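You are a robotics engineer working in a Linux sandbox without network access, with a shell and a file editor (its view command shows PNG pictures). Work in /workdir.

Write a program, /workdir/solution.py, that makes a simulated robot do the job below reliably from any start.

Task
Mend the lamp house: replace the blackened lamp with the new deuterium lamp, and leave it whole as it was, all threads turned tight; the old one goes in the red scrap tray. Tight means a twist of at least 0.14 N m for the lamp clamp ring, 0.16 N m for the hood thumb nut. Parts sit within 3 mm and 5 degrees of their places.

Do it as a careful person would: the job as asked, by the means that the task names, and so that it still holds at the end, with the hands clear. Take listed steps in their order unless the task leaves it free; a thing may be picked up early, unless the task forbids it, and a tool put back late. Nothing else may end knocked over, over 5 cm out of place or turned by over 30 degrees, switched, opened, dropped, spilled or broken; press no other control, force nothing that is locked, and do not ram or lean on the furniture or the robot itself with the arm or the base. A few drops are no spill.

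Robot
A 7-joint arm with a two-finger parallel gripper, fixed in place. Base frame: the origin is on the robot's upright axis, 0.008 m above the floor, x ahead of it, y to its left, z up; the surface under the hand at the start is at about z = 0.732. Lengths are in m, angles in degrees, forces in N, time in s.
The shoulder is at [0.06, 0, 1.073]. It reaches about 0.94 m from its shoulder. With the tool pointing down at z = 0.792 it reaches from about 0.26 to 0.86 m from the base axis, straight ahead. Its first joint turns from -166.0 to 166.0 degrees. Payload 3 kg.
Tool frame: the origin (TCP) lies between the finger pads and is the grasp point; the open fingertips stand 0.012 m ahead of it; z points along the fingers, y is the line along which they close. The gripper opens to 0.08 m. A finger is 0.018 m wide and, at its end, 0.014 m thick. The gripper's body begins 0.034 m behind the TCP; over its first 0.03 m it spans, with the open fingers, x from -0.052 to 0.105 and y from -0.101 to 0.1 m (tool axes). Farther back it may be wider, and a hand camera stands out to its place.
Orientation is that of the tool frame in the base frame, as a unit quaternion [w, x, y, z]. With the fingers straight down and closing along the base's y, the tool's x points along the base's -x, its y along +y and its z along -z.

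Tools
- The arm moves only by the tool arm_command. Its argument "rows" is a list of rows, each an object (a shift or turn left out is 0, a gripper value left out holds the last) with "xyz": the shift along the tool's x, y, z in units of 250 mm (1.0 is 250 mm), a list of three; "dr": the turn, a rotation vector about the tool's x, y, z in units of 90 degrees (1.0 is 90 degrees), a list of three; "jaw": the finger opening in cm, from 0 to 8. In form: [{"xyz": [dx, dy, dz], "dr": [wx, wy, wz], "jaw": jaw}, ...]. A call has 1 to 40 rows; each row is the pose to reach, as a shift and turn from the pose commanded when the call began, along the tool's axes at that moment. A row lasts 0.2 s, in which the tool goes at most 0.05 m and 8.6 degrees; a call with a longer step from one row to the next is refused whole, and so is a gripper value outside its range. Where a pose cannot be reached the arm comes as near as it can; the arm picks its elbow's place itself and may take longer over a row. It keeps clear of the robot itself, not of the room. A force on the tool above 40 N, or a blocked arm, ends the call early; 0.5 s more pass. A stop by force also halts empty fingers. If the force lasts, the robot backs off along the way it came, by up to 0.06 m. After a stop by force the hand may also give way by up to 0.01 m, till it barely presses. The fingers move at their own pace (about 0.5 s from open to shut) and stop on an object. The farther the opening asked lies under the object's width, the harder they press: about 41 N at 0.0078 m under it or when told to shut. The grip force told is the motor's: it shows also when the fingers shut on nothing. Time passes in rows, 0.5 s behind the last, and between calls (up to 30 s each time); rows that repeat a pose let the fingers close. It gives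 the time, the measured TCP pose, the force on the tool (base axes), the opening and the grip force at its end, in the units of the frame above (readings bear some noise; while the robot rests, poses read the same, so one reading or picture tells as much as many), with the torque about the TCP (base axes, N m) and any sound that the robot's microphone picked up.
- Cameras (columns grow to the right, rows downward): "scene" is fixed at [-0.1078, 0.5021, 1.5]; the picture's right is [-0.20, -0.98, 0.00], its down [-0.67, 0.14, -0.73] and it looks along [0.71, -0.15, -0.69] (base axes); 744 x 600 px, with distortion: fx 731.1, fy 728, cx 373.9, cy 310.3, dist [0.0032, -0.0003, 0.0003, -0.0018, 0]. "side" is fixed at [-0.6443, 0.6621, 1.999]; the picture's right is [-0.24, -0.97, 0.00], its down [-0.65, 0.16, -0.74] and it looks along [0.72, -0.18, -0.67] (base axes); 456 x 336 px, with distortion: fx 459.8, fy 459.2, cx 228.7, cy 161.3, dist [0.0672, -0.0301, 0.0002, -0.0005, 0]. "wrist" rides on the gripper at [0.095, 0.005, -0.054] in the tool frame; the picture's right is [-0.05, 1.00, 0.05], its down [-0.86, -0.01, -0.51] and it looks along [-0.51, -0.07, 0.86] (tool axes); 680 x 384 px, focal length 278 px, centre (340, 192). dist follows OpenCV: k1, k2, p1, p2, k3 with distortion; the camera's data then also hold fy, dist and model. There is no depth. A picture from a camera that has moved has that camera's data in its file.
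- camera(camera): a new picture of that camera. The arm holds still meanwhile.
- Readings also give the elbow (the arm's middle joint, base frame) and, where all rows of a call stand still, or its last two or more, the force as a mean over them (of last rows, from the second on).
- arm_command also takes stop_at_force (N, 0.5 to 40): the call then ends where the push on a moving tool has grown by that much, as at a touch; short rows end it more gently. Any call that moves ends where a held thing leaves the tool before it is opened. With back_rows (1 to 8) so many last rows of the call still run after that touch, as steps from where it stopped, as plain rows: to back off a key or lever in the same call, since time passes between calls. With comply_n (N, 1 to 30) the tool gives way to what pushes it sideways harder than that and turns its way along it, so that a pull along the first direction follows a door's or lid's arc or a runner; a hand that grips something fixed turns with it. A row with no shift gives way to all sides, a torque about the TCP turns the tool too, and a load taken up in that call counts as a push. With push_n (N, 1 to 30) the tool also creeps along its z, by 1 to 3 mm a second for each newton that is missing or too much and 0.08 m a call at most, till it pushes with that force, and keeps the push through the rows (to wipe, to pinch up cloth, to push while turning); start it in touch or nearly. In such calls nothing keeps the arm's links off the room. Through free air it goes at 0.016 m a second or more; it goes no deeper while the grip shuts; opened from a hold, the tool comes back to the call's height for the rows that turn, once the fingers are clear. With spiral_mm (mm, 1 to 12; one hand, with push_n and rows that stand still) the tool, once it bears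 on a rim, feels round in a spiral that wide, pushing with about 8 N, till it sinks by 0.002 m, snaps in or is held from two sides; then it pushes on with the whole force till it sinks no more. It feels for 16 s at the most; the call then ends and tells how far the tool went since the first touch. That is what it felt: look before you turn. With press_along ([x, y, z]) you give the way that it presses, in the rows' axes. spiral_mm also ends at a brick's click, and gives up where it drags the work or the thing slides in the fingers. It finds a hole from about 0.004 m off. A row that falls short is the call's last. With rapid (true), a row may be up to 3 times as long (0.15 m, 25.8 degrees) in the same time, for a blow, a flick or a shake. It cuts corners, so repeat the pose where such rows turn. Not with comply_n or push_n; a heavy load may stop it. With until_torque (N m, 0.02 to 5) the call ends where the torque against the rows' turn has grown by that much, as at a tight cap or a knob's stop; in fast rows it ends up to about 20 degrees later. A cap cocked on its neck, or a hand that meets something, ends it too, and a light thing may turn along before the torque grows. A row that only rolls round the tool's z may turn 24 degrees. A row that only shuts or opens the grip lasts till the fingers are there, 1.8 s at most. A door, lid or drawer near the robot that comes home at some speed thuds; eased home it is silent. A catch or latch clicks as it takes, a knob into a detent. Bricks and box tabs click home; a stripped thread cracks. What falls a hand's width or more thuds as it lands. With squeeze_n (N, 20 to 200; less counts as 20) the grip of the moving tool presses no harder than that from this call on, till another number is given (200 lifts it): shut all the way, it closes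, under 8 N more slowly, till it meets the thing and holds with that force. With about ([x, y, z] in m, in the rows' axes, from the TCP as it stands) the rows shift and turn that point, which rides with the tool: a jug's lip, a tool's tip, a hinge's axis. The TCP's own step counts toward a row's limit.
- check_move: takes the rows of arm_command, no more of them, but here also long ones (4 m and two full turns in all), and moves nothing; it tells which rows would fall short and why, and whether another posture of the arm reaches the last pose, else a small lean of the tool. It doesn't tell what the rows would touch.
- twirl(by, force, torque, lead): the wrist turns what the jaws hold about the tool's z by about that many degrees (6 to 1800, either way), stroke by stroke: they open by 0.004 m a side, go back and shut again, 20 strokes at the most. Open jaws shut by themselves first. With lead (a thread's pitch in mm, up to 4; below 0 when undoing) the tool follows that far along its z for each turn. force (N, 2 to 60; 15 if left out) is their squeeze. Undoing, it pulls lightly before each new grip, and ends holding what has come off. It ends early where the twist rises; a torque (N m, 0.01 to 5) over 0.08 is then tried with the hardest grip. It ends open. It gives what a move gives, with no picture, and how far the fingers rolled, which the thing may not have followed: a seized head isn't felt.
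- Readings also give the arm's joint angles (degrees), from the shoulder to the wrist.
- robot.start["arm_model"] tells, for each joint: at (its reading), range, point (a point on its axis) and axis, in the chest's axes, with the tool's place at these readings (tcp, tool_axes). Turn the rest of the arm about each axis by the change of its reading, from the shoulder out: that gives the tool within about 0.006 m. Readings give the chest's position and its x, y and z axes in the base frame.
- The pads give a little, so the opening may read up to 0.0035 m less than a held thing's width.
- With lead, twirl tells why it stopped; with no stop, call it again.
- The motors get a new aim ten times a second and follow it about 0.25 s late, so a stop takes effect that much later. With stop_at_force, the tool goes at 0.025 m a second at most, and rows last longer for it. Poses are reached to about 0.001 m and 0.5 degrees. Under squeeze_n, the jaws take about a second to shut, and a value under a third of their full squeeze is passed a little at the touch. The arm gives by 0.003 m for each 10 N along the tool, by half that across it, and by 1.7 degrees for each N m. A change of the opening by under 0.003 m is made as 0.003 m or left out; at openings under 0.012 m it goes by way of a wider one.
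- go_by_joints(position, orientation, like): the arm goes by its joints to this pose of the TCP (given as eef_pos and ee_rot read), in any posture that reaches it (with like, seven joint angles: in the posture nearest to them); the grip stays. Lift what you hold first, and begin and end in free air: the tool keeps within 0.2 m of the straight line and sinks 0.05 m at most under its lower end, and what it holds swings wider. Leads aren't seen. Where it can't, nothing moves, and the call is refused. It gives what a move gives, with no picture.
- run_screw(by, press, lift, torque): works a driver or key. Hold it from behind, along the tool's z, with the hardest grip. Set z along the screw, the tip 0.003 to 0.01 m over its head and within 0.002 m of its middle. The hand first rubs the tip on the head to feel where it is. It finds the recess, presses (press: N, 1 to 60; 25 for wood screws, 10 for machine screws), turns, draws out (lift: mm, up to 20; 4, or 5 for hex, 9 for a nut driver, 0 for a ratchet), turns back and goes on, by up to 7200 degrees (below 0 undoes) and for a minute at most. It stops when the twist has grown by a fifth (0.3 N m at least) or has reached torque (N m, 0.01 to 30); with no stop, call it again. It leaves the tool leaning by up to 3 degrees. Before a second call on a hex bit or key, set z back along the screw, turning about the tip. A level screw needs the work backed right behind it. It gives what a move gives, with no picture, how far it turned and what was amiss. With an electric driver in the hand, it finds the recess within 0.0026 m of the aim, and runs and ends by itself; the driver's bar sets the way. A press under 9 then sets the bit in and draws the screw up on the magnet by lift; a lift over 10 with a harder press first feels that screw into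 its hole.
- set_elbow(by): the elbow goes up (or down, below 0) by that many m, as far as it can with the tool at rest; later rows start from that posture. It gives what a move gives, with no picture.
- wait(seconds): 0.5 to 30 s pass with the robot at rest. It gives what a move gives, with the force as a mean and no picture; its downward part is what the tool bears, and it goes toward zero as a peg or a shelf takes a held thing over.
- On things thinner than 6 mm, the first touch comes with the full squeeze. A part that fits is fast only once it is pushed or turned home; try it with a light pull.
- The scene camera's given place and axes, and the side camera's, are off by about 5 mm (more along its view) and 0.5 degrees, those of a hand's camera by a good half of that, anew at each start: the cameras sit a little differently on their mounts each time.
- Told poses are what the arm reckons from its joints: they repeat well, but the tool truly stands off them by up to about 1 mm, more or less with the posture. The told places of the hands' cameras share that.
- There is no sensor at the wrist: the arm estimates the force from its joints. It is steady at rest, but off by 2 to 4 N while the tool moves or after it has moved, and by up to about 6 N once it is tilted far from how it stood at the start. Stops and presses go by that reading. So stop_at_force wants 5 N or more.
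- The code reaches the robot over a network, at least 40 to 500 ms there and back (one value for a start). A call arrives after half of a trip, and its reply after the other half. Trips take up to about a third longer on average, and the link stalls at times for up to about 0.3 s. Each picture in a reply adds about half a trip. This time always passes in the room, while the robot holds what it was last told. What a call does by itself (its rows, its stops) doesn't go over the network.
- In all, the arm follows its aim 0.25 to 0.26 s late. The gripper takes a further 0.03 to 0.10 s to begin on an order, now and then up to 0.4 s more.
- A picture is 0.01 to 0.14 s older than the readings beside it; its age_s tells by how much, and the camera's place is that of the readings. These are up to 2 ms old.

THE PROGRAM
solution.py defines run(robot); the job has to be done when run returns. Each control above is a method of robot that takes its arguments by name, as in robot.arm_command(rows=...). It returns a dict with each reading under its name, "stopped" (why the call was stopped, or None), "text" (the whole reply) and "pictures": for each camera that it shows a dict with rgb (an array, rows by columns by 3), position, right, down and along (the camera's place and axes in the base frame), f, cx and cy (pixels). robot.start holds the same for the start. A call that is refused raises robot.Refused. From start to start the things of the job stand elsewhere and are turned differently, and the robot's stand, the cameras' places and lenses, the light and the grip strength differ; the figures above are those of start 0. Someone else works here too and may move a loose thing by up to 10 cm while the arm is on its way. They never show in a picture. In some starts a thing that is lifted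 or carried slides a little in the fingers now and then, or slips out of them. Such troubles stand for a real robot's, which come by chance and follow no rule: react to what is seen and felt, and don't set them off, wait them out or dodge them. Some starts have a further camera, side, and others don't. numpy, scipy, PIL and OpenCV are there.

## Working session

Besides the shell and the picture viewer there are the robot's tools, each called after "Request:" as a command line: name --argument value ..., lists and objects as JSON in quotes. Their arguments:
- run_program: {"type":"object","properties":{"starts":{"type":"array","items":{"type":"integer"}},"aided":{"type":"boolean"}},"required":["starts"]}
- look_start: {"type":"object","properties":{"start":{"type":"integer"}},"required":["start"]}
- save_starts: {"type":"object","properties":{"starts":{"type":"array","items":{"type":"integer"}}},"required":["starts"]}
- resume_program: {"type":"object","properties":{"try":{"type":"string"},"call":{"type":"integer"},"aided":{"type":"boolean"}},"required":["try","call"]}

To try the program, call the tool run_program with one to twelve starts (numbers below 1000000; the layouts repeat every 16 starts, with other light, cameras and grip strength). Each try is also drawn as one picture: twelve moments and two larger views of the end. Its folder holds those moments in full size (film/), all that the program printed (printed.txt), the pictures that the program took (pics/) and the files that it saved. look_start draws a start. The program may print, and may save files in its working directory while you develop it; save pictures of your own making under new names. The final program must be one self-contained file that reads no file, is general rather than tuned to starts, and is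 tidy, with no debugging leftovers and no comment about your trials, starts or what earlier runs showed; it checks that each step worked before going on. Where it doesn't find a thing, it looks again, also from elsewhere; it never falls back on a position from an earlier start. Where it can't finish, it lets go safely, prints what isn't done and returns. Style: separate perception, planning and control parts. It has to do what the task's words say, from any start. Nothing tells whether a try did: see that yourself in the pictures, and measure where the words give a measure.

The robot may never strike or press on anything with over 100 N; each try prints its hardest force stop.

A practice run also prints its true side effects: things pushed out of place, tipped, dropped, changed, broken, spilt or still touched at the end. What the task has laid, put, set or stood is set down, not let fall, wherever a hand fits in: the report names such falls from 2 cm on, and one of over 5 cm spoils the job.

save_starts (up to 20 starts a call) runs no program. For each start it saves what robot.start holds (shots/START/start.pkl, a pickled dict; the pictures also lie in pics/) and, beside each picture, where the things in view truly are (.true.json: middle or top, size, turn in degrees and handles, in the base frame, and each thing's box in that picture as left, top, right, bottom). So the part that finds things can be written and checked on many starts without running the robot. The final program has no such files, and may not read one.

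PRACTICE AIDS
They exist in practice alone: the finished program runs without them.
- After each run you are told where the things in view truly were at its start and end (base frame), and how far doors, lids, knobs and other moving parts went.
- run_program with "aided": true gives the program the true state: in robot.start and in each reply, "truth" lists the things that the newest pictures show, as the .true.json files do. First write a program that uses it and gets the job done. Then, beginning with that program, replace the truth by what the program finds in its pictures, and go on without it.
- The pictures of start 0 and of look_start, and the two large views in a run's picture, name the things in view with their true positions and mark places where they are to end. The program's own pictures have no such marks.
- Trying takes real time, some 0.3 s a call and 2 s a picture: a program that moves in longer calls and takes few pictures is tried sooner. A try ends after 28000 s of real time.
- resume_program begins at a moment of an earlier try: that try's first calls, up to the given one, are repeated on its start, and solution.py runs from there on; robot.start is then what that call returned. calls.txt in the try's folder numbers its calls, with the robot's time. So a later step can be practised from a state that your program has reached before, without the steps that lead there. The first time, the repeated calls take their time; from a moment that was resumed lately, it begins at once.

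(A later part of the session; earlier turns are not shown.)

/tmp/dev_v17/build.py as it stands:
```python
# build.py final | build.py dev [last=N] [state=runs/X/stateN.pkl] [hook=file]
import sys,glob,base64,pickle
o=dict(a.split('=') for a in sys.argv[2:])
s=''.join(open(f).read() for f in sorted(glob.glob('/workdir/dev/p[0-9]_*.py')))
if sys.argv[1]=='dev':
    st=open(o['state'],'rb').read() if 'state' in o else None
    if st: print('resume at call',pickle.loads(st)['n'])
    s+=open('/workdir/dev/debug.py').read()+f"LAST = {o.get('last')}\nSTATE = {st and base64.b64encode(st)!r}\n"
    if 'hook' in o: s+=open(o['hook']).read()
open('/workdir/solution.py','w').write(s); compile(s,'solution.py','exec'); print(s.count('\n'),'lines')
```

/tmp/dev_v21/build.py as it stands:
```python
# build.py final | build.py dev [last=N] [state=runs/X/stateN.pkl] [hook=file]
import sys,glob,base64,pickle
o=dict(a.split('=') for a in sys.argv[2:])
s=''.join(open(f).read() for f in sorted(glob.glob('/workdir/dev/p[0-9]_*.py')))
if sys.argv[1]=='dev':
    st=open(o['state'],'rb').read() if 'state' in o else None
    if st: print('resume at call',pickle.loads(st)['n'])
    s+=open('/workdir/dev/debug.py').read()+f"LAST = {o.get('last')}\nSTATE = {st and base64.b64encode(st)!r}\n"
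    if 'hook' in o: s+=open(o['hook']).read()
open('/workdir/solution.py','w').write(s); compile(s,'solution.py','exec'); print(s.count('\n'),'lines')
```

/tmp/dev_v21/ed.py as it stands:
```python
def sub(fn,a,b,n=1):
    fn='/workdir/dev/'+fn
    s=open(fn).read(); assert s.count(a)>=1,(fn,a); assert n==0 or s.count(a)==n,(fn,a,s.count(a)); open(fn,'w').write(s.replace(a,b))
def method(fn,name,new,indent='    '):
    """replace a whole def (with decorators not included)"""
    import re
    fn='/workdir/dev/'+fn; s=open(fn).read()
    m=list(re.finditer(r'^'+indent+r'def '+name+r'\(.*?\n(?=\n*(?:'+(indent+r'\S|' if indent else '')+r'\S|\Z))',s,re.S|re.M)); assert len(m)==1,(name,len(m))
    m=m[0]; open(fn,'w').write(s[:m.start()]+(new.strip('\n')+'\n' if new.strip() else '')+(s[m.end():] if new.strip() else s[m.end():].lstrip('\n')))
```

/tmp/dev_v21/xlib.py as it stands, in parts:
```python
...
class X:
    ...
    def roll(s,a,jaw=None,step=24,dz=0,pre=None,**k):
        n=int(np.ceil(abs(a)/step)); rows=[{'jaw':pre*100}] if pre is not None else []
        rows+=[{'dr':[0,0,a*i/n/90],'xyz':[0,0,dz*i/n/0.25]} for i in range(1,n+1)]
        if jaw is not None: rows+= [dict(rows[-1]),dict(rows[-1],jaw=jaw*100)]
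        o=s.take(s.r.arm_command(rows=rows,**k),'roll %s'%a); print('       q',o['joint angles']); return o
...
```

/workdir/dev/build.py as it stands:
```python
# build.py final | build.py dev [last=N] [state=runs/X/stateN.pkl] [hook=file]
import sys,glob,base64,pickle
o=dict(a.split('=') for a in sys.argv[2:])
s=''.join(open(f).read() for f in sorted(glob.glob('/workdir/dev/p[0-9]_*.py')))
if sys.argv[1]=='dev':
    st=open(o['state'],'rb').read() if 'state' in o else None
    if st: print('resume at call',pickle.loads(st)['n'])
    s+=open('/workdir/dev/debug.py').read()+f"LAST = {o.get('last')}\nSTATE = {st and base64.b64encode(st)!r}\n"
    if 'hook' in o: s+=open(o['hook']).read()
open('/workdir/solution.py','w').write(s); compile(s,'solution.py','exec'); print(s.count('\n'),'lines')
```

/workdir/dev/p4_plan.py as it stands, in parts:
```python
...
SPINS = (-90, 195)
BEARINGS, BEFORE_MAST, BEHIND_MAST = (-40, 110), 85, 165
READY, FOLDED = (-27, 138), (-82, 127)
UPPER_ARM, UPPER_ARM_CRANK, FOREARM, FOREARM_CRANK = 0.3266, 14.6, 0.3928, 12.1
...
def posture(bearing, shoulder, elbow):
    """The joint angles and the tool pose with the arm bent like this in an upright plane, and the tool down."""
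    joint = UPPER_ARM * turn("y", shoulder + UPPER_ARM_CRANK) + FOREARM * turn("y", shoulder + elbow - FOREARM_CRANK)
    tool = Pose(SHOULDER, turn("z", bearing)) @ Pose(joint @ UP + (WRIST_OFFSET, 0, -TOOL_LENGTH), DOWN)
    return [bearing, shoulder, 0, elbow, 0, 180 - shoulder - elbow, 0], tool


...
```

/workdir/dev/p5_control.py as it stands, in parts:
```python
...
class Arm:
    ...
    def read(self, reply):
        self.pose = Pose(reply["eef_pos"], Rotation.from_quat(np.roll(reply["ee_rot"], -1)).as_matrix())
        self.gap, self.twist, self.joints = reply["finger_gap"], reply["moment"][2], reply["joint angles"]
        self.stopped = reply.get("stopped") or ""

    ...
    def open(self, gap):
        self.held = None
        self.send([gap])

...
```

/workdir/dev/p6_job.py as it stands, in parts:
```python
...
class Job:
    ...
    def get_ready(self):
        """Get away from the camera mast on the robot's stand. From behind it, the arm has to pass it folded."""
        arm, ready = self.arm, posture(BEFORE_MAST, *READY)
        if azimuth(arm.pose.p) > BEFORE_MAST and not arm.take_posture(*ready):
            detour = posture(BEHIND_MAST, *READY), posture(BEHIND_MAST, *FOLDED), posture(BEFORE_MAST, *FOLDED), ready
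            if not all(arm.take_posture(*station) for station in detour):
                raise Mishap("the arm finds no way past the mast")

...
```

Request:
run_program --starts '[131,323,387,483,563,451,5007]' --aided true

```text
start 131: the program ran to its end; ended at 13 s after 14 calls; force stops 0; side effects: none; picture: runs/031_start131/film.png
truly, at the start (base frame, m): new deuterium lamp middle [0.072, 0.542, 0.761], turned 99.0 degrees; lamp hood middle [0.102, 0.62, 0.806], turned -7.0 degrees; hood thumb nut middle [0.051, 0.626, 0.844], turned -7.0 degrees; hood thumb nut middle [0.152, 0.613, 0.846], turned -83.0 degrees; red scrap tray top [0.401, 0.652, 0.735], turned 14.0 degrees; lamp holder middle [-0.145, 0.662, 0.742], turned 36.0 degrees
truly, at the end (base frame, m): new deuterium lamp middle [0.072, 0.542, 0.761], turned 99.0 degrees; lamp hood middle [0.102, 0.62, 0.806], turned -7.0 degrees; hood thumb nut middle [0.051, 0.626, 0.844], turned -7.0 degrees; hood thumb nut middle [0.152, 0.613, 0.846], turned -83.0 degrees; red scrap tray top [0.401, 0.652, 0.735], turned 14.0 degrees
-1@1/1s Trouble: the arm finds no way past the mast.
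Trouble: the arm finds no way past the mast.
Trouble: the arm finds no way past the mast.
Trouble: the arm finds no way past the mast.
Not done: bring the arm to the table; find the lamp house, the tray and the new lamp

start 323: the program ran to its end; ended at 10 s after 14 calls; force stops 0; side effects: none; picture: runs/031_start323/film.png
truly, at the start (base frame, m): new deuterium lamp middle [0.073, 0.542, 0.761], turned 99.0 degrees; lamp hood middle [0.102, 0.62, 0.806], turned -7.0 degrees; hood thumb nut middle [0.052, 0.626, 0.844], turned -7.0 degrees; hood thumb nut middle [0.153, 0.613, 0.846], turned -83.0 degrees; red scrap tray top [0.401, 0.652, 0.735], turned 14.0 degrees
truly, at the end (base frame, m): new deuterium lamp middle [0.073, 0.542, 0.761], turned 99.0 degrees; lamp hood middle [0.102, 0.62, 0.806], turned -7.0 degrees; hood thumb nut middle [0.052, 0.626, 0.844], turned -7.0 degrees; hood thumb nut middle [0.153, 0.613, 0.846], turned -83.0 degrees; red scrap tray top [0.401, 0.652, 0.735], turned 14.0 degrees
-1@1/1s Trouble: the arm finds no way past the mast.
Trouble: the arm finds no way past the mast.
Trouble: the arm finds no way past the mast.
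Trouble: the arm finds no way past the mast.
Not done: bring the arm to the table; find the lamp house, the tray and the new lamp

start 387: the program ran to its end; ended at 10 s after 14 calls; force stops 0; side effects: none; picture: runs/031_start387/film.png
truly, at the start (base frame, m): new deuterium lamp middle [0.073, 0.542, 0.761], turned 99.0 degrees; lamp hood middle [0.102, 0.62, 0.806], turned -7.0 degrees; hood thumb nut middle [0.052, 0.626, 0.844], turned -7.0 degrees; hood thumb nut middle [0.153, 0.613, 0.846], turned -83.0 degrees; red scrap tray top [0.401, 0.652, 0.735], turned 14.0 degrees
truly, at the end (base frame, m): new deuterium lamp middle [0.073, 0.542, 0.761], turned 99.0 degrees; lamp hood middle [0.102, 0.62, 0.806], turned -7.0 degrees; hood thumb nut middle [0.052, 0.626, 0.844], turned -7.0 degrees; hood thumb nut middle [0.153, 0.613, 0.846], turned -83.0 degrees; red scrap tray top [0.401, 0.652, 0.735], turned 14.0 degrees
-1@1/1s Trouble: the arm finds no way past the mast.
Trouble: the arm finds no way past the mast.
Trouble: the arm finds no way past the mast.
Trouble: the arm finds no way past the mast.
Not done: bring the arm to the table; find the lamp house, the tray and the new lamp

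start 483: the program ran to its end; ended at 77 s after 37 calls; force stops 0; side effects: none; picture: runs/031_start483/film.png
truly, at the start (base frame, m): new deuterium lamp middle [0.072, 0.542, 0.761], turned 99.0 degrees; lamp hood middle [0.102, 0.62, 0.806], turned -7.0 degrees; hood thumb nut middle [0.051, 0.626, 0.844], turned -7.0 degrees; hood thumb nut middle [0.152, 0.613, 0.846], turned -83.0 degrees; red scrap tray top [0.401, 0.652, 0.735], turned 14.0 degrees
truly, at the end (base frame, m): new deuterium lamp middle [0.072, 0.542, 0.761], turned 99.0 degrees; lamp hood middle [0.102, 0.62, 0.806], turned -7.0 degrees; hood thumb nut middle [0.051, 0.626, 0.844], turned -7.0 degrees; hood thumb nut middle [0.152, 0.613, 0.846], turned -83.0 degrees; red scrap tray top [0.401, 0.652, 0.735], turned 14.0 degrees; lamp house base middle [0.105, 0.619, 0.787], turned -7.0 degrees; lamp holder middle [-0.145, 0.662, 0.742], turned 36.0 degrees
-1@1/1s Trouble: the arm finds no way past the mast.
0@3/12s The lamp house is mended.

start 563: the program ran to its end; ended at 69 s after 32 calls; force stops 0; side effects: none; picture: runs/031_start563/film.png
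truly, at the start (base frame, m): new deuterium lamp middle [0.072, 0.542, 0.761], turned 99.0 degrees; lamp hood middle [0.102, 0.62, 0.806], turned -7.0 degrees; hood thumb nut middle [0.051, 0.626, 0.844], turned -7.0 degrees; hood thumb nut middle [0.152, 0.613, 0.846], turned -83.0 degrees; red scrap tray top [0.401, 0.652, 0.735], turned 14.0 degrees; lamp holder middle [-0.145, 0.662, 0.742], turned 36.0 degrees; lamp house base middle [0.105, 0.619, 0.787], turned -7.0 degrees
truly, at the end (base frame, m): new deuterium lamp middle [0.072, 0.542, 0.761], turned 99.0 degrees; lamp hood middle [0.102, 0.62, 0.806], turned -7.0 degrees; hood thumb nut middle [0.051, 0.626, 0.844], turned -7.0 degrees; hood thumb nut middle [0.152, 0.613, 0.846], turned -83.0 degrees; red scrap tray top [0.401, 0.652, 0.735], turned 14.0 degrees; lamp house base middle [0.105, 0.619, 0.787], turned -7.0 degrees; lamp holder middle [-0.145, 0.662, 0.742], turned 36.0 degrees
-1@0/0s 0@1/4s The lamp house is mended.

start 451: the program ran to its end; ended at 68 s after 33 calls; force stops 0; side effects: none; picture: runs/031_start451/film.png
truly, at the start (base frame, m): new deuterium lamp middle [0.073, 0.542, 0.761], turned 99.0 degrees; lamp hood middle [0.102, 0.62, 0.806], turned -7.0 degrees; hood thumb nut middle [0.052, 0.626, 0.844], turned -7.0 degrees; hood thumb nut middle [0.153, 0.613, 0.846], turned -83.0 degrees; red scrap tray top [0.401, 0.652, 0.735], turned 14.0 degrees; lamp house base middle [0.105, 0.619, 0.787], turned -7.0 degrees; lamp holder middle [-0.144, 0.662, 0.742], turned 36.0 degrees
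truly, at the end (base frame, m): new deuterium lamp middle [0.073, 0.542, 0.761], turned 99.0 degrees; lamp hood middle [0.102, 0.62, 0.806], turned -7.0 degrees; hood thumb nut middle [0.052, 0.626, 0.844], turned -7.0 degrees; hood thumb nut middle [0.153, 0.613, 0.846], turned -83.0 degrees; red scrap tray top [0.401, 0.652, 0.735], turned 14.0 degrees; lamp house base middle [0.105, 0.619, 0.787], turned -7.0 degrees; lamp holder middle [-0.144, 0.662, 0.742], turned 36.0 degrees
-1@1/2s 0@2/5s The lamp house is mended.

start 5007: the program ran to its end; ended at 72 s after 32 calls; force stops 0; side effects: none; picture: runs/031_start5007/film.png
truly, at the start (base frame, m): new deuterium lamp middle [0.262, 0.775, 0.769], turned -75.0 degrees; lamp hood middle [0.408, 0.655, 0.814], turned -37.0 degrees; hood thumb nut middle [0.368, 0.685, 0.853], turned 78.0 degrees; hood thumb nut middle [0.449, 0.624, 0.852], turned 66.0 degrees; red scrap tray top [0.672, 0.567, 0.743], turned -50.0 degrees
truly, at the end (base frame, m): new deuterium lamp middle [0.262, 0.775, 0.769], turned -75.0 degrees; lamp hood middle [0.408, 0.655, 0.814], turned -37.0 degrees; hood thumb nut middle [0.368, 0.685, 0.853], turned 78.0 degrees; hood thumb nut middle [0.449, 0.624, 0.852], turned 66.0 degrees; red scrap tray top [0.672, 0.567, 0.743], turned -50.0 degrees; lamp house base middle [0.411, 0.653, 0.794], turned -37.0 degrees
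-1@1/1s 0@2/4s The lamp house is mended.
```

```bash
cd /workdir && for s in 131 323 387 483; do echo == $s; grep -v "fit\|PIC" runs/031_start$s/log.txt | head -12 | cut -c1-200; done
```

```text
== 131
[1 t=1]     ELBOW [58 -35 66 140 36 61 100] -> [60 -33 65 140 34 60 102] e=[0.0 -0.1 0.1]
[1 t=1] STEP -1 bring the arm to the table
[1 t=1]   take_posture (85, -27, 0, 138) [95.4 404.4 1124.2] spin=0 tilt=0 -> False cpu=0.0
[2 t=6]   take_posture (165, -27, 0, 138) [-332.1 105.1 1124.2] spin=0 tilt=0 -> True cpu=0.0
[2 t=6]   take_posture (165, -82, 0, 127) [60.2 -0.0 1321.3] spin=180 tilt=0 -> False cpu=0.0
[2 t=6] STEP -1 bring the arm to the table
[2 t=6]   take_posture (85, -27, 0, 138) [95.4 404.4 1124.2] spin=0 tilt=0 -> False cpu=0.0
[3 t=7]   take_posture (165, -27, 0, 138) [-332.1 105.1 1124.2] spin=0 tilt=0 -> True cpu=0.0
[3 t=7]   take_posture (165, -82, 0, 127) [60.2 -0.0 1321.3] spin=180 tilt=0 -> False cpu=0.0
[3 t=7] STEP -1 bring the arm to the table
[3 t=7]   take_posture (85, -27, 0, 138) [95.4 404.4 1124.2] spin=0 tilt=0 -> False cpu=0.0
[4 t=9]   take_posture (165, -27, 0, 138) [-332.1 105.1 1124.2] spin=0 tilt=0 -> True cpu=0.0
== 323
[1 t=1]     ELBOW [54 -43 52 135 33 77 89] -> [54 -43 52 135 33 77 89] e=[-0.1 0.0 0.1]
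[1 t=1] STEP -1 bring the arm to the table
[1 t=1]   take_posture (85, -27, 0, 138) [95.4 404.4 1124.2] spin=0 tilt=0 -> False cpu=0.0
[2 t=5]   take_posture (165, -27, 0, 138) [-332.1 105.1 1124.2] spin=0 tilt=0 -> True cpu=0.0
[2 t=5]   take_posture (165, -82, 0, 127) [60.2 -0.0 1321.3] spin=180 tilt=0 -> False cpu=0.0
[2 t=5] STEP -1 bring the arm to the table
[2 t=5]   take_posture (85, -27, 0, 138) [95.4 404.4 1124.2] spin=0 tilt=0 -> False cpu=0.0
[3 t=6]   take_posture (165, -27, 0, 138) [-332.1 105.1 1124.2] spin=0 tilt=0 -> True cpu=0.0
[3 t=6]   take_posture (165, -82, 0, 127) [60.2 -0.0 1321.3] spin=180 tilt=0 -> False cpu=0.0
[3 t=6] STEP -1 bring the arm to the table
[3 t=6]   take_posture (85, -27, 0, 138) [95.4 404.4 1124.2] spin=0 tilt=0 -> False cpu=0.0
[4 t=8]   take_posture (165, -27, 0, 138) [-332.1 105.1 1124.2] spin=0 tilt=0 -> True cpu=0.0
== 387
[1 t=1]     ELBOW [58 -46 52 136 35 79 91] -> [69 -38 44 137 27 74 98] e=[0.1 0.0 0.0]
[1 t=1] STEP -1 bring the arm to the table
[1 t=1]   take_posture (85, -27, 0, 138) [95.4 404.4 1124.2] spin=0 tilt=0 -> False cpu=0.0
[2 t=5]   take_posture (165, -27, 0, 138) [-332.1 105.1 1124.2] spin=0 tilt=0 -> True cpu=0.0
[2 t=5]   take_posture (165, -82, 0, 127) [60.2 -0.0 1321.3] spin=180 tilt=0 -> False cpu=0.0
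[2 t=5] STEP -1 bring the arm to the table
[2 t=5]   take_posture (85, -27, 0, 138) [95.4 404.4 1124.2] spin=0 tilt=0 -> False cpu=0.0
[3 t=6]   take_posture (165, -27, 0, 138) [-332.1 105.1 1124.2] spin=0 tilt=0 -> True cpu=0.0
[3 t=6]   take_posture (165, -82, 0, 127) [60.2 -0.0 1321.3] spin=180 tilt=0 -> False cpu=0.0
[3 t=6] STEP -1 bring the arm to the table
[3 t=6]   take_posture (85, -27, 0, 138) [95.4 404.4 1124.2] spin=0 tilt=0 -> False cpu=0.0
[4 t=7]   take_posture (165, -27, 0, 138) [-332.1 105.1 1124.2] spin=0 tilt=0 -> True cpu=0.0
== 483
[1 t=1]     ELBOW [55 -43 60 134 38 75 95] -> [74 -28 47 135 22 66 108] e=[0.0 0.2 0.2]
[1 t=1] STEP -1 bring the arm to the table
[1 t=1]   take_posture (85, -27, 0, 138) [95.4 404.4 1124.2] spin=0 tilt=0 -> False cpu=0.0
[2 t=5]   take_posture (165, -27, 0, 138) [-332.1 105.1 1124.2] spin=0 tilt=0 -> True cpu=0.0
[2 t=5]   take_posture (165, -82, 0, 127) [60.2 -0.0 1321.3] spin=180 tilt=0 -> False cpu=0.0
[2 t=5] STEP -1 bring the arm to the table
[3 t=12]   take_posture (85, -27, 0, 138) [95.4 404.4 1124.2] spin=0 tilt=0 -> True cpu=0.0
[3 t=12] STEP 0 find the lamp house, the tray and the new lamp
[4 t=12]   find_house  -> True cpu=4.9
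[5 t=20]     . 10  [116.3 630.1 1010.2] spin=-0 tilt=0 e=[1.2 -0.3 0.2] F=[1.6 0.3 0.6] Mz=0.07 gap=79.9 g=0.0  
[7 t=22]     . 8  [116.4 630.6 929.8] spin=-85 tilt=-0 e=[1.3 0.1 -0.1] F=[1.5 0.5 1.6] Mz=0.28 gap=79.9 g=0.2  
[9 t=24]     . 7  [116.3 630.4 930.4] spin=5 tilt=-0 e=[1.2 -0.1 0.4] F=[0.2 0.8 2.5] Mz=0.33 gap=79.9 g=0.1  
```

```bash
cd /workdir && cat > /tmp/hook1.py <<'E'

def run(robot):
    job = Job(robot); arm = job.arm
    def go(b, s, e):
        joints, tool = posture(b, s, e)
        try:
            r = robot.go_by_joints(position=list(tool.p), orientation=list(np.roll(Rotation.from_matrix(tool.R).as_quat(), 1)), like=joints)
            print(b, s, e, tool.p.round(2), r['clock'], r['joint angles'], r.get('stopped')); return True
        except robot.Refused as x:
            print(b, s, e, tool.p.round(2), 'REFUSED', x); return False
    go(160, *READY)
    for s, e in [(-75, 140), (-85, 150), (-90, 140), (-65, 120), (-55, 100), (-70, 110), (-90, 160)]:
        if go(160, s, e):
            if go(85, s, e):
                go(160, s, e)
            go(160, *READY)
E
python3 dev/build.py dev hook=/tmp/hook1.py
```

```text
2153 lines
```

Request:
run_program --starts '[131]' --aided true

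```text
start 131: the program ran to its end; ended at 40 s after 17 calls; force stops 0; side effects: none; picture: runs/032_start131/film.png
truly, at the start (base frame, m): new deuterium lamp middle [0.072, 0.542, 0.761], turned 99.0 degrees; lamp hood middle [0.102, 0.62, 0.806], turned -7.0 degrees; hood thumb nut middle [0.051, 0.626, 0.844], turned -7.0 degrees; hood thumb nut middle [0.152, 0.613, 0.846], turned -83.0 degrees; red scrap tray top [0.401, 0.652, 0.735], turned 14.0 degrees; lamp holder middle [-0.145, 0.662, 0.742], turned 36.0 degrees
truly, at the end (base frame, m): new deuterium lamp middle [0.072, 0.542, 0.761], turned 99.0 degrees; lamp hood middle [0.102, 0.62, 0.806], turned -7.0 degrees; hood thumb nut middle [0.051, 0.626, 0.844], turned -7.0 degrees; hood thumb nut middle [0.152, 0.613, 0.846], turned -83.0 degrees; red scrap tray top [0.401, 0.652, 0.735], turned 14.0 degrees
160 -27 138 [-0.32  0.14  1.12] 3.6 [151.9, -27.2, 7.1, 138.0, 3.5, 69.1, -3.1] None
160 -75 140 [-0.05  0.04  1.26] 6.1 [154.9, -75.0, 1.2, 140.0, 1.4, 115.0, -4.3] None
85 -75 140 [0.07 0.12 1.26] 9.2 [82.2, -75.0, 0.7, 140.0, 0.7, 114.9, -2.3] None
160 -75 140 [-0.05  0.04  1.26] 12.3 [154.9, -75.1, 1.4, 140.1, 1.4, 115.0, -4.0] None
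160 -27 138 [-0.32  0.14  1.12] 14.9 [152.2, -27.0, 6.8, 137.8, 3.5, 69.2, -3.2] None
160 -85 150 [-0.03  0.03  1.21] 17.6 [155.5, -85.3, 1.0, 150.1, 1.2, 115.0, -3.6] None
85 -85 150 [0.07 0.09 1.21] 20.7 [82.3, -85.2, 0.6, 150.1, 0.7, 114.9, -2.3] None
160 -85 150 [-0.03  0.03  1.21] 23.8 [155.1, -84.9, 1.2, 150.0, 1.2, 115.1, -4.5] None
160 -27 138 [-0.32  0.14  1.12] 26.6 [151.7, -27.0, 7.3, 137.8, 3.6, 69.4, -2.8] None
160 -90 140 [0.05 0.   1.26] REFUSED it found no way there; nothing moved
160 -65 120 [-0.04  0.04  1.36] REFUSED it found no way there; nothing moved
160 -55 100 [-0.02  0.03  1.44] REFUSED it found no way there; nothing moved
160 -70 110 [0.06 0.   1.4 ] REFUSED it found no way there; nothing moved
160 -90 160 [-0.04  0.04  1.16] 30.9 [155.3, -90.0, 1.4, 160.0, 1.6, 110.0, -4.2] None
85 -90 160 [0.07 0.1  1.16] 34.0 [82.5, -90.0, 0.9, 160.0, 0.9, 110.0, -1.9] None
160 -90 160 [-0.04  0.04  1.16] 37.1 [155.5, -90.0, 1.5, 160.0, 1.5, 110.1, -4.1] None
160 -27 138 [-0.32  0.14  1.12] 40.1 [152.4, -27.1, 6.7, 137.9, 3.2, 69.2, -3.0] None
```

```bash
cd /workdir && python3 - <<'E'
exec(open('/workdir/dev/ed.py').read())
sub('p4_plan.py','(-40, 110), 85, 165','(-40, 110), 85, 160')
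sub('p4_plan.py','(-27, 138), (-82, 127)','(-27, 138), (-83, 149)')
sub('p6_job.py','> BEFORE_MAST and not','> BEFORE_MAST - 5 and not')
E
python3 dev/build.py dev
```

```text
2137 lines
```

Request:
run_program --starts '[131,323,387,403,137,143,200,202,205,208,209,210]' --aided true

```text
start 131: the program ran to its end; ended at 1303 s after 559 calls; force stops 0; side effects: none; picture: runs/033_start131/film.png
truly, at the start (base frame, m): new deuterium lamp middle [0.072, 0.542, 0.761], turned 99.0 degrees; lamp hood middle [0.102, 0.62, 0.806], turned -7.0 degrees; hood thumb nut middle [0.051, 0.626, 0.844], turned -7.0 degrees; hood thumb nut middle [0.152, 0.613, 0.846], turned -83.0 degrees; red scrap tray top [0.401, 0.652, 0.735], turned 14.0 degrees; lamp holder middle [-0.145, 0.662, 0.742], turned 36.0 degrees
truly, at the end (base frame, m): new deuterium lamp middle [0.104, 0.617, 0.795], turned 171.0 degrees; lamp hood middle [0.104, 0.618, 0.806], turned -7.0 degrees; hood thumb nut middle [0.053, 0.623, 0.844], turned -71.0 degrees; hood thumb nut middle [0.155, 0.611, 0.844], turned -5.0 degrees; blackened lamp middle [0.4, 0.653, 0.765], turned -26.0 degrees; red scrap tray top [0.401, 0.653, 0.735], turned 14.0 degrees; lamp house base middle [0.107, 0.617, 0.787], turned -7.0 degrees; lamp holder middle [-0.145, 0.662, 0.742], turned 36.0 degrees
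-1@1/1s 0@5/14s 1@35/84s 2@75/188s 3@109/274s 4@125/310s 5@143/347s 6@288/602s 7@306/637s 8@328/679s 9@438/928s 10@457/967s 11@477/1012s 12@514/1147s 13@551/1288s The lamp house is mended.

start 323: the program ran to its end; ended at 1120 s after 557 calls; force stops 0; side effects: none; picture: runs/033_start323/film.png
truly, at the start (base frame, m): new deuterium lamp middle [0.073, 0.542, 0.761], turned 99.0 degrees; lamp hood middle [0.102, 0.62, 0.806], turned -7.0 degrees; hood thumb nut middle [0.052, 0.626, 0.844], turned -7.0 degrees; hood thumb nut middle [0.153, 0.613, 0.846], turned -83.0 degrees; red scrap tray top [0.401, 0.652, 0.735], turned 14.0 degrees
truly, at the end (base frame, m): new deuterium lamp middle [0.104, 0.619, 0.795], turned 173.0 degrees; lamp hood middle [0.104, 0.619, 0.806], turned -7.0 degrees; hood thumb nut middle [0.053, 0.625, 0.844], turned -120.0 degrees; hood thumb nut middle [0.154, 0.613, 0.844], turned 1.0 degrees; blackened lamp middle [0.401, 0.654, 0.765], turned -27.0 degrees; red scrap tray top [0.401, 0.652, 0.735], turned 14.0 degrees; lamp house base middle [0.107, 0.618, 0.787], turned -7.0 degrees; lamp holder middle [-0.144, 0.662, 0.742], turned 36.0 degrees
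-1@1/1s 0@5/13s 1@35/73s 2@75/166s 3@109/242s 4@125/272s 5@141/303s 6@286/514s 7@306/546s 8@325/578s 9@434/780s 10@453/814s 11@475/853s 12@512/983s 13@549/1110s The lamp house is mended.

start 387: the program ran to its end; ended at 1446 s after 686 calls; force stops 0; side effects: none; picture: runs/033_start387/film.png
truly, at the start (base frame, m): new deuterium lamp middle [0.073, 0.542, 0.761], turned 99.0 degrees; lamp hood middle [0.102, 0.62, 0.806], turned -7.0 degrees; hood thumb nut middle [0.052, 0.626, 0.844], turned -7.0 degrees; hood thumb nut middle [0.153, 0.613, 0.846], turned -83.0 degrees; red scrap tray top [0.401, 0.652, 0.735], turned 14.0 degrees
truly, at the end (base frame, m): new deuterium lamp middle [0.102, 0.617, 0.795], turned -8.0 degrees; lamp hood middle [0.102, 0.617, 0.806], turned -7.0 degrees; hood thumb nut middle [0.052, 0.623, 0.844], turned -106.0 degrees; hood thumb nut middle [0.153, 0.61, 0.844], turned -6.0 degrees; blackened lamp middle [0.402, 0.653, 0.765], turned -27.0 degrees; red scrap tray top [0.401, 0.653, 0.735], turned 14.0 degrees; lamp house base middle [0.106, 0.616, 0.787], turned -8.0 degrees; lamp holder middle [-0.144, 0.662, 0.742], turned 36.0 degrees
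-1@1/1s 0@5/13s 1@41/86s 2@82/182s 3@116/260s 4@132/291s 5@149/324s 6@285/549s 7@303/580s Trouble: the new lamp does not go home.
8@461/859s 9@566/1087s 10@585/1122s 11@605/1161s 12@641/1300s 13@678/1436s The lamp house is mended.

start 403: the program ran to its end; ended at 1101 s after 546 calls; force stops 0; side effects: none; picture: runs/033_start403/film.png
truly, at the start (base frame, m): new deuterium lamp middle [0.072, 0.542, 0.761], turned 99.0 degrees; lamp hood middle [0.102, 0.62, 0.806], turned -7.0 degrees; hood thumb nut middle [0.051, 0.626, 0.844], turned -7.0 degrees; hood thumb nut middle [0.152, 0.613, 0.846], turned -83.0 degrees; red scrap tray top [0.401, 0.652, 0.735], turned 14.0 degrees; lamp holder middle [-0.145, 0.662, 0.742], turned 36.0 degrees
truly, at the end (base frame, m): new deuterium lamp middle [0.1, 0.62, 0.795], turned 172.0 degrees; lamp hood middle [0.1, 0.62, 0.806], turned -8.0 degrees; hood thumb nut middle [0.05, 0.626, 0.844], turned -114.0 degrees; hood thumb nut middle [0.151, 0.613, 0.844], turned -7.0 degrees; blackened lamp middle [0.4, 0.654, 0.765], turned -26.0 degrees; red scrap tray top [0.401, 0.653, 0.735], turned 14.0 degrees; lamp house base middle [0.103, 0.619, 0.787], turned -8.0 degrees; lamp holder middle [-0.145, 0.662, 0.742], turned 36.0 degrees
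-1@1/1s 0@5/12s 1@34/69s 2@75/162s 3@109/236s 4@125/266s 5@142/296s 6@278/502s 7@296/531s 8@317/564s 9@418/765s 10@437/798s 11@458/834s 12@501/968s 13@538/1091s The lamp house is mended.

start 137: the program ran to its end; ended at 1155 s after 513 calls; force stops 0; side effects: none; picture: runs/033_start137/film.png
truly, at the start (base frame, m): new deuterium lamp middle [0.223, 0.829, 0.782], turned 177.0 degrees; lamp hood middle [0.385, 0.557, 0.829], turned -13.0 degrees; hood thumb nut middle [0.333, 0.569, 0.87], turned 114.0 degrees; hood thumb nut middle [0.438, 0.544, 0.871], turned 148.0 degrees; red scrap tray top [0.67, 0.466, 0.753], turned -18.0 degrees
truly, at the end (base frame, m): new deuterium lamp middle [0.385, 0.557, 0.818], turned 166.0 degrees; lamp hood middle [0.384, 0.556, 0.829], turned -12.0 degrees; hood thumb nut middle [0.332, 0.568, 0.87], turned 76.0 degrees; hood thumb nut middle [0.437, 0.545, 0.87], turned -40.0 degrees; blackened lamp middle [0.667, 0.465, 0.785], turned -38.0 degrees; red scrap tray top [0.67, 0.466, 0.753], turned -18.0 degrees; lamp house base middle [0.388, 0.555, 0.808], turned -13.0 degrees
-1@0/0s 0@0/0s 1@29/60s 2@73/165s 3@110/255s 4@127/288s 5@143/320s Trouble: the clamp ring slipped out of the fingers.
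6@254/504s 7@274/539s 8@309/602s 9@387/767s 10@408/806s 11@428/844s 12@467/995s 13@506/1144s The lamp house is mended.

start 143: the program ran to its end; ended at 1111 s after 500 calls; force stops 0; side effects: none; picture: runs/033_start143/film.png
truly, at the start (base frame, m): new deuterium lamp middle [0.261, 0.775, 0.769], turned -75.0 degrees; lamp hood middle [0.408, 0.655, 0.814], turned -37.0 degrees; hood thumb nut middle [0.368, 0.685, 0.853], turned 78.0 degrees; hood thumb nut middle [0.448, 0.625, 0.852], turned 66.0 degrees; red scrap tray top [0.672, 0.567, 0.743], turned -50.0 degrees
truly, at the end (base frame, m): new deuterium lamp middle [0.406, 0.654, 0.803], turned -38.0 degrees; lamp hood middle [0.406, 0.654, 0.814], turned -37.0 degrees; hood thumb nut middle [0.367, 0.685, 0.852], turned 132.0 degrees; hood thumb nut middle [0.447, 0.623, 0.852], turned 60.0 degrees; blackened lamp middle [0.67, 0.568, 0.773], turned -20.0 degrees; red scrap tray top [0.672, 0.568, 0.743], turned -50.0 degrees; lamp house base middle [0.409, 0.652, 0.794], turned -38.0 degrees
-1@0/0s 0@1/3s 1@29/64s 2@63/143s 3@100/231s 4@116/263s 5@132/295s 6@250/499s 7@268/532s 8@289/568s 9@381/764s 10@400/799s 11@420/839s 12@457/974s 13@493/1100s The lamp house is mended.

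start 200: the program ran to its end; ended at 1023 s after 448 calls; force stops 0; side effects: none; picture: runs/033_start200/film.png
truly, at the start (base frame, m): new deuterium lamp middle [0.254, 0.662, 0.775], turned -86.0 degrees; lamp hood middle [0.429, 0.582, 0.822], turned -53.0 degrees; hood thumb nut middle [0.396, 0.625, 0.863], turned 136.0 degrees; hood thumb nut middle [0.461, 0.539, 0.864], turned 104.0 degrees; red scrap tray top [0.69, 0.466, 0.746], turned -27.0 degrees; lamp house base middle [0.431, 0.579, 0.801], turned -53.0 degrees
truly, at the end (base frame, m): new deuterium lamp middle [0.427, 0.581, 0.81], turned -52.0 degrees; lamp hood middle [0.428, 0.582, 0.822], turned -53.0 degrees; hood thumb nut middle [0.395, 0.624, 0.862], turned 61.0 degrees; hood thumb nut middle [0.46, 0.538, 0.862], turned 65.0 degrees; blackened lamp middle [0.69, 0.467, 0.778], turned -77.0 degrees; red scrap tray top [0.691, 0.466, 0.746], turned -27.0 degrees; lamp house base middle [0.43, 0.578, 0.801], turned -53.0 degrees
-1@0/0s 0@0/0s 1@28/65s 2@65/158s 3@96/230s 4@113/266s 5@129/299s 6@220/458s 7@238/491s 8@259/529s 9@330/684s 10@350/723s 11@371/766s 12@406/886s 13@441/1012s The lamp house is mended.

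start 202: the program ran to its end; ended at 1058 s after 498 calls; force stops 0; side effects: none; picture: runs/033_start202/film.png
truly, at the start (base frame, m): new deuterium lamp middle [0.306, 0.635, 0.766], turned 18.0 degrees; lamp hood middle [0.523, 0.504, 0.811], turned -65.0 degrees; hood thumb nut middle [0.502, 0.551, 0.85], turned -65.0 degrees; hood thumb nut middle [0.545, 0.457, 0.85], turned -65.0 degrees; red scrap tray top [0.749, 0.276, 0.739], turned -43.0 degrees
truly, at the end (base frame, m): new deuterium lamp middle [0.522, 0.503, 0.8], turned 114.0 degrees; lamp hood middle [0.522, 0.503, 0.811], turned -66.0 degrees; hood thumb nut middle [0.501, 0.55, 0.85], turned -155.0 degrees; hood thumb nut middle [0.543, 0.456, 0.85], turned 103.0 degrees; blackened lamp middle [0.751, 0.277, 0.77], turned -93.0 degrees; red scrap tray top [0.75, 0.276, 0.739], turned -43.0 degrees; lamp house base middle [0.523, 0.5, 0.792], turned -66.0 degrees; lamp holder middle [0.384, 0.655, 0.746], turned -52.0 degrees
-1@0/0s 0@0/0s 1@30/60s 2@70/153s 3@110/247s 4@126/278s 5@142/308s 6@248/469s 7@266/500s 8@285/534s 9@369/704s 10@390/741s 11@410/780s 12@446/907s 13@491/1048s The lamp house is mended.

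start 205: the program ran to its end; ended at 1230 s after 531 calls; force stops 0; side effects: none; picture: runs/033_start205/film.png
truly, at the start (base frame, m): new deuterium lamp middle [0.449, 0.613, 0.762], turned -117.0 degrees; lamp hood middle [0.556, 0.482, 0.808], turned -33.0 degrees; hood thumb nut middle [0.512, 0.511, 0.85], turned -3.0 degrees; hood thumb nut middle [0.6, 0.453, 0.849], turned 65.0 degrees; red scrap tray top [0.789, 0.284, 0.734], turned -51.0 degrees; lamp house base middle [0.559, 0.48, 0.788], turned -33.0 degrees
truly, at the end (base frame, m): new deuterium lamp middle [0.555, 0.481, 0.797], turned 147.0 degrees; lamp hood middle [0.555, 0.481, 0.808], turned -33.0 degrees; hood thumb nut middle [0.512, 0.509, 0.848], turned 151.0 degrees; hood thumb nut middle [0.6, 0.452, 0.848], turned -6.0 degrees; blackened lamp middle [0.788, 0.283, 0.766], turned -62.0 degrees; red scrap tray top [0.789, 0.284, 0.734], turned -51.0 degrees; lamp house base middle [0.559, 0.479, 0.788], turned -33.0 degrees
-1@0/0s 0@0/0s 1@29/65s 2@67/155s 3@107/254s 4@123/288s 5@139/321s 6@263/536s 7@283/571s 8@304/610s 9@396/813s 10@415/851s 11@435/891s 12@484/1060s 13@524/1218s The lamp house is mended.

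start 208: the program ran to its end; ended at 1404 s after 597 calls; force stops 0; side effects: none; picture: runs/033_start208/film.png
truly, at the start (base frame, m): new deuterium lamp middle [0.363, 0.523, 0.763], turned -155.0 degrees; lamp hood middle [0.561, 0.398, 0.81], turned -44.0 degrees; hood thumb nut middle [0.523, 0.434, 0.851], turned 19.0 degrees; hood thumb nut middle [0.599, 0.362, 0.85], turned 131.0 degrees; red scrap tray top [0.753, 0.228, 0.736], turned -58.0 degrees
truly, at the end (base frame, m): new deuterium lamp middle [0.561, 0.398, 0.798], turned 139.0 degrees; lamp hood middle [0.561, 0.399, 0.81], turned -44.0 degrees; hood thumb nut middle [0.523, 0.435, 0.849], turned 153.0 degrees; hood thumb nut middle [0.598, 0.362, 0.849], turned 40.0 degrees; blackened lamp middle [0.753, 0.228, 0.767], turned -69.0 degrees; red scrap tray top [0.754, 0.229, 0.736], turned -58.0 degrees; lamp house base middle [0.563, 0.396, 0.789], turned -44.0 degrees
-1@0/0s 0@0/0s 1@29/72s 2@66/168s 3@107/276s 4@125/315s 5@141/351s 6@268/581s 7@288/622s 8@307/661s 9@415/894s 10@434/935s 11@454/980s 12@503/1165s 13@590/1390s The lamp house is mended.

start 209: the program ran to its end; ended at 1246 s after 535 calls; force stops 0; side effects: none; picture: runs/033_start209/film.png
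truly, at the start (base frame, m): new deuterium lamp middle [0.365, 0.611, 0.772], turned 130.0 degrees; lamp hood middle [0.573, 0.519, 0.818], turned -53.0 degrees; hood thumb nut middle [0.541, 0.561, 0.858], turned -53.0 degrees; hood thumb nut middle [0.605, 0.477, 0.858], turned 42.0 degrees; red scrap tray top [0.777, 0.349, 0.744], turned -54.0 degrees
truly, at the end (base frame, m): new deuterium lamp middle [0.573, 0.519, 0.807], turned 127.0 degrees; lamp hood middle [0.573, 0.519, 0.818], turned -52.0 degrees; hood thumb nut middle [0.541, 0.561, 0.858], turned -177.0 degrees; hood thumb nut middle [0.605, 0.477, 0.858], turned -63.0 degrees; blackened lamp middle [0.779, 0.348, 0.776], turned -65.0 degrees; red scrap tray top [0.778, 0.349, 0.744], turned -54.0 degrees; lamp house base middle [0.575, 0.516, 0.798], turned -53.0 degrees
-1@0/0s 0@0/0s 1@29/70s 2@66/167s 3@103/264s 4@119/301s 5@136/338s 6@263/566s 7@283/605s 8@304/647s 9@402/867s 10@421/907s 11@442/953s 12@477/1076s 13@528/1232s The lamp house is mended.

start 210: the program ran to its end; ended at 638 s after 334 calls; force stops 0; side effects: none; picture: runs/033_start210/film.png
truly, at the start (base frame, m): new deuterium lamp middle [0.39, 0.463, 0.748], turned 123.0 degrees; lamp hood middle [0.607, 0.44, 0.812], turned -39.0 degrees; hood thumb nut middle [0.565, 0.474, 0.852], turned -39.0 degrees; hood thumb nut middle [0.649, 0.407, 0.852], turned -39.0 degrees; red scrap tray top [0.838, 0.281, 0.736], turned -49.0 degrees; lamp holder middle [0.451, 0.548, 0.744], turned -36.0 degrees
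truly, at the end (base frame, m): new deuterium lamp middle [0.607, 0.44, 0.801], turned 142.0 degrees; heat shield middle [0.347, 0.321, 0.768], turned -27.0 degrees; lamp hood middle [0.526, 0.121, 0.786], turned -61.0 degrees; lamp clamp ring middle [0.469, 0.733, 0.756], turned -69.0 degrees; hood thumb nut middle [0.467, 0.301, 0.741], turned -1.0 degrees; hood thumb nut middle [0.667, 0.22, 0.741], turned -17.0 degrees; blackened lamp middle [0.84, 0.281, 0.769], turned -28.0 degrees; red scrap tray top [0.839, 0.281, 0.736], turned -49.0 degrees; lamp house base middle [0.609, 0.438, 0.791], turned -39.0 degrees; lamp holder middle [0.45, 0.546, 0.744], turned -36.0 degrees
-1@0/0s 0@0/0s 1@30/64s 2@75/166s 3@119/270s 4@135/302s 5@151/333s Trouble: the clamp ring slipped out of the fingers.
6@262/510s 7@280/544s 8@333/634s Trouble: the hand cannot work at the clamp ring.
Trouble: the hand cannot work at the clamp ring.
Trouble: the hand cannot work at the clamp ring.
Trouble: the hand cannot work at the clamp ring.
Not done: fit the clamp ring; fit the heat shield; fit the hood; fit the right nut; fit the left nut; check the result
```

View /workdir/runs/033_start210/film.png

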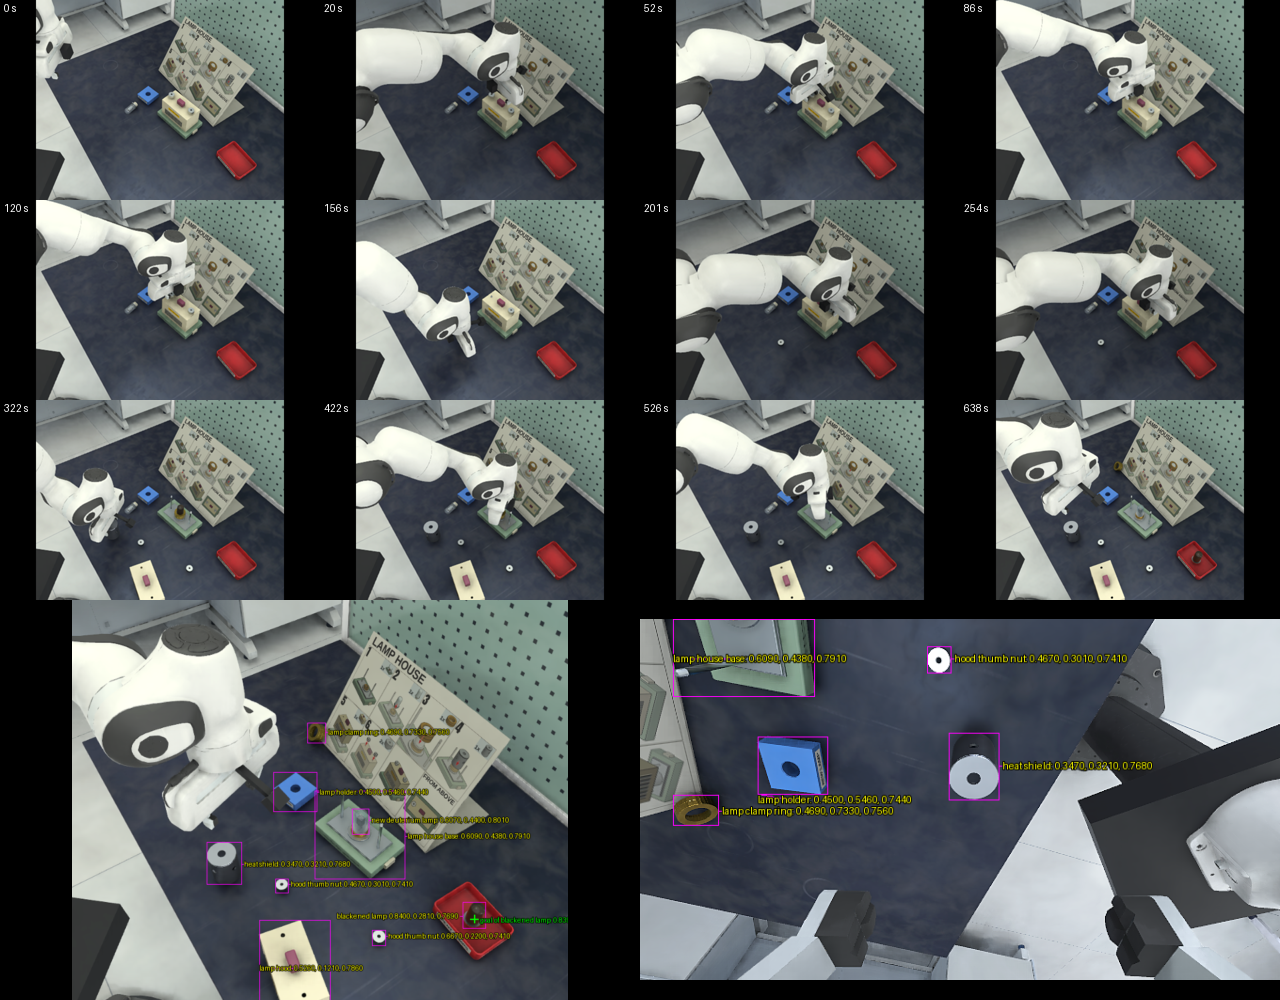

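```bash
cd /workdir; grep -n "ring" runs/033_start210/log.txt | cut -c1-230 | tail -32; python3 dev/scan.py 033 | cut -c1-700
```

```text
358:[254 t=500]   park MISHAP the clamp ring slipped out of the fingers
359:[254 t=500]   lose clamp ring@[519.1 519.0 849.7] yaw=-28.9 tilt=0.2 -> None cpu=0.0
362:[256 t=502] STEP 5 take off the clamp ring
365:[258 t=504]   finds  clamp ring@[519.1 519.0 849.7] yaw=-28.9 tilt=0.2 -> ((0.5575, clamp ring@[477.9 732.4 755.4] yaw=165.4 tilt=90.0)) cpu=0.6
370:[262 t=510]   finds  clamp ring@[477.9 732.4 755.4] yaw=165.4 tilt=90.0 -> ((0.5395, clamp ring@[477.2 731.8 755.4] yaw=166.5 tilt=90.0)) cpu=0.4
371:[262 t=510]   finds  clamp ring@[477.9 732.4 755.4] yaw=165.4 tilt=90.0 -> ((0.4945, clamp ring@[466.9 725.8 755.4] yaw=75.4 tilt=90.0)) cpu=0.4
372:[262 t=510]      fit identify 0.51 clamp ring d=[-10.6 -6.5 0.0] [0.0 0.0 -87.7]
373:[262 t=510]      fit identify 0.56 clamp ring d=[-10.9 -5.8 0.4] [-6.5 -3.9 -90.1]
374:[262 t=510]   inspect clamp ring@[477.9 732.4 755.4] yaw=165.4 tilt=90.0 -> clamp ring@[467.0 726.5 755.9] yaw=-104.5 tilt=96.8 cpu=1.1
375:[262 t=510]   look_for clamp ring@[519.1 519.0 849.7] yaw=-28.9 tilt=0.2 -> clamp ring@[467.0 726.5 755.9] yaw=-104.5 tilt=96.8 cpu=1.7
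438:[299 t=575]     PIC 40 wrist clamp ring:true-est=[-0 -3 1] tilt 50/97
480:[325 t=620]     PIC 47 wrist new lamp:true-est=[-1 -0 -0] tilt 0/0 dyaw 2 clamp ring:true-est=[-0 -3 1] tilt 50/97
498:[333 t=634] STEP 8 fit the clamp ring
499:[333 t=634]   grasp clamp ring@[467.0 726.5 755.9] yaw=-104.5 tilt=96.8 [606.9 440.5 779.3] spin=-78 tilt=180 -> None cpu=0.0
500:[333 t=634]   approach clamp ring  MISHAP the hand cannot work at the clamp ring
501:[333 t=634]   take_hold clamp ring [606.9 440.5 779.3] spin=-78 tilt=180 MISHAP the hand cannot work at the clamp ring
502:[333 t=634]   pick clamp ring [606.9 440.5 779.3] spin=-78 tilt=180 MISHAP the hand cannot work at the clamp ring
503:[333 t=634] STEP 8 fit the clamp ring
504:[333 t=634]   grasp clamp ring@[467.0 726.5 755.9] yaw=-104.5 tilt=96.8 [606.9 440.5 779.3] spin=-78 tilt=180 -> None cpu=0.0
505:[333 t=634]   approach clamp ring  MISHAP the hand cannot work at the clamp ring
506:[333 t=634]   take_hold clamp ring [606.9 440.5 779.3] spin=-78 tilt=180 MISHAP the hand cannot work at the clamp ring
507:[333 t=634]   pick clamp ring [606.9 440.5 779.3] spin=-78 tilt=180 MISHAP the hand cannot work at the clamp ring
508:[333 t=634] STEP 8 fit the clamp ring
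509:[333 t=634]   grasp clamp ring@[467.0 726.5 755.9] yaw=-104.5 tilt=96.8 [606.9 440.5 779.3] spin=-78 tilt=180 -> None cpu=0.0
510:[333 t=634]   approach clamp ring  MISHAP the hand cannot work at the clamp ring
511:[333 t=634]   take_hold clamp ring [606.9 440.5 779.3] spin=-78 tilt=180 MISHAP the hand cannot work at the clamp ring
512:[333 t=634]   pick clamp ring [606.9 440.5 779.3] spin=-78 tilt=180 MISHAP the hand cannot work at the clamp ring
513:[333 t=634] STEP 8 fit the clamp ring
514:[333 t=634]   grasp clamp ring@[467.0 726.5 755.9] yaw=-104.5 tilt=96.8 [606.9 440.5 779.3] spin=-78 tilt=180 -> None cpu=0.0
515:[333 t=634]   approach clamp ring  MISHAP the hand cannot work at the clamp ring
516:[333 t=634]   take_hold clamp ring [606.9 440.5 779.3] spin=-78 tilt=180 MISHAP the hand cannot work at the clamp ring
517:[333 t=634]   pick clamp ring [606.9 440.5 779.3] spin=-78 tilt=180 MISHAP the hand cannot work at the clamp ring
131 | 328:on_seat new lamp 0.61 | 330:track clamp ring 0.14 | 330:track clamp ring d24 | 330:s8 lose clamp ring | 438:follow_house base d3
137 | 225:learn_grip clamp ring 0.23 | 226:the clamp ring slipped out of the fingers | 226:s5 lose clamp ring | 265:track tray d12 | 281:learn_grip new lamp 0.59 | 309:on_seat new lamp 0.59 | s7 lands [0.0, 0.1] | 311:track clamp ring 0.00 | 311:s8 lose clamp ring
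143 | 
200 | 259:on_seat new lamp 0.66
202 | 135:s4 follow_grip | 371:track heat shield d6
205 | 304:on_seat new lamp 0.65 | 447:s11 follow_grip
208 | 290:track holder d6 | 307:on_seat new lamp 0.64 | 461:learn_grip right nut 0.50
209 | 304:on_seat new lamp 0.64 | s12 lands [-0.0, -0.4]
210 | 68:s1 follow_grip | 116:s2 land 2.9 | 254:the clamp ring slipped out of the fingers | 254:s5 lose clamp ring | s7 lands [-1.1, -0.5, -0.2] | 333:the hand cannot work at the clamp ring
323 | 325:on_seat new lamp 0.65 | 553:track holder d7
387 | 33:s0 lose new lamp | 310:learn_grip new lamp 0.57 | 432:the new lamp does not go home | 435:s7 follow_grip | s7 lands [-1.4, -0.2, 0.0, -0.7, 2.5, 2.5, 2.6, 2.6, 2.5, 2.5, 2.4, 2.6, 2.9, 2.8, 2.8, 3.1, 2.9, 0.1] | 682:track holder d6
403 | 317:on_seat new lamp 0.66
```

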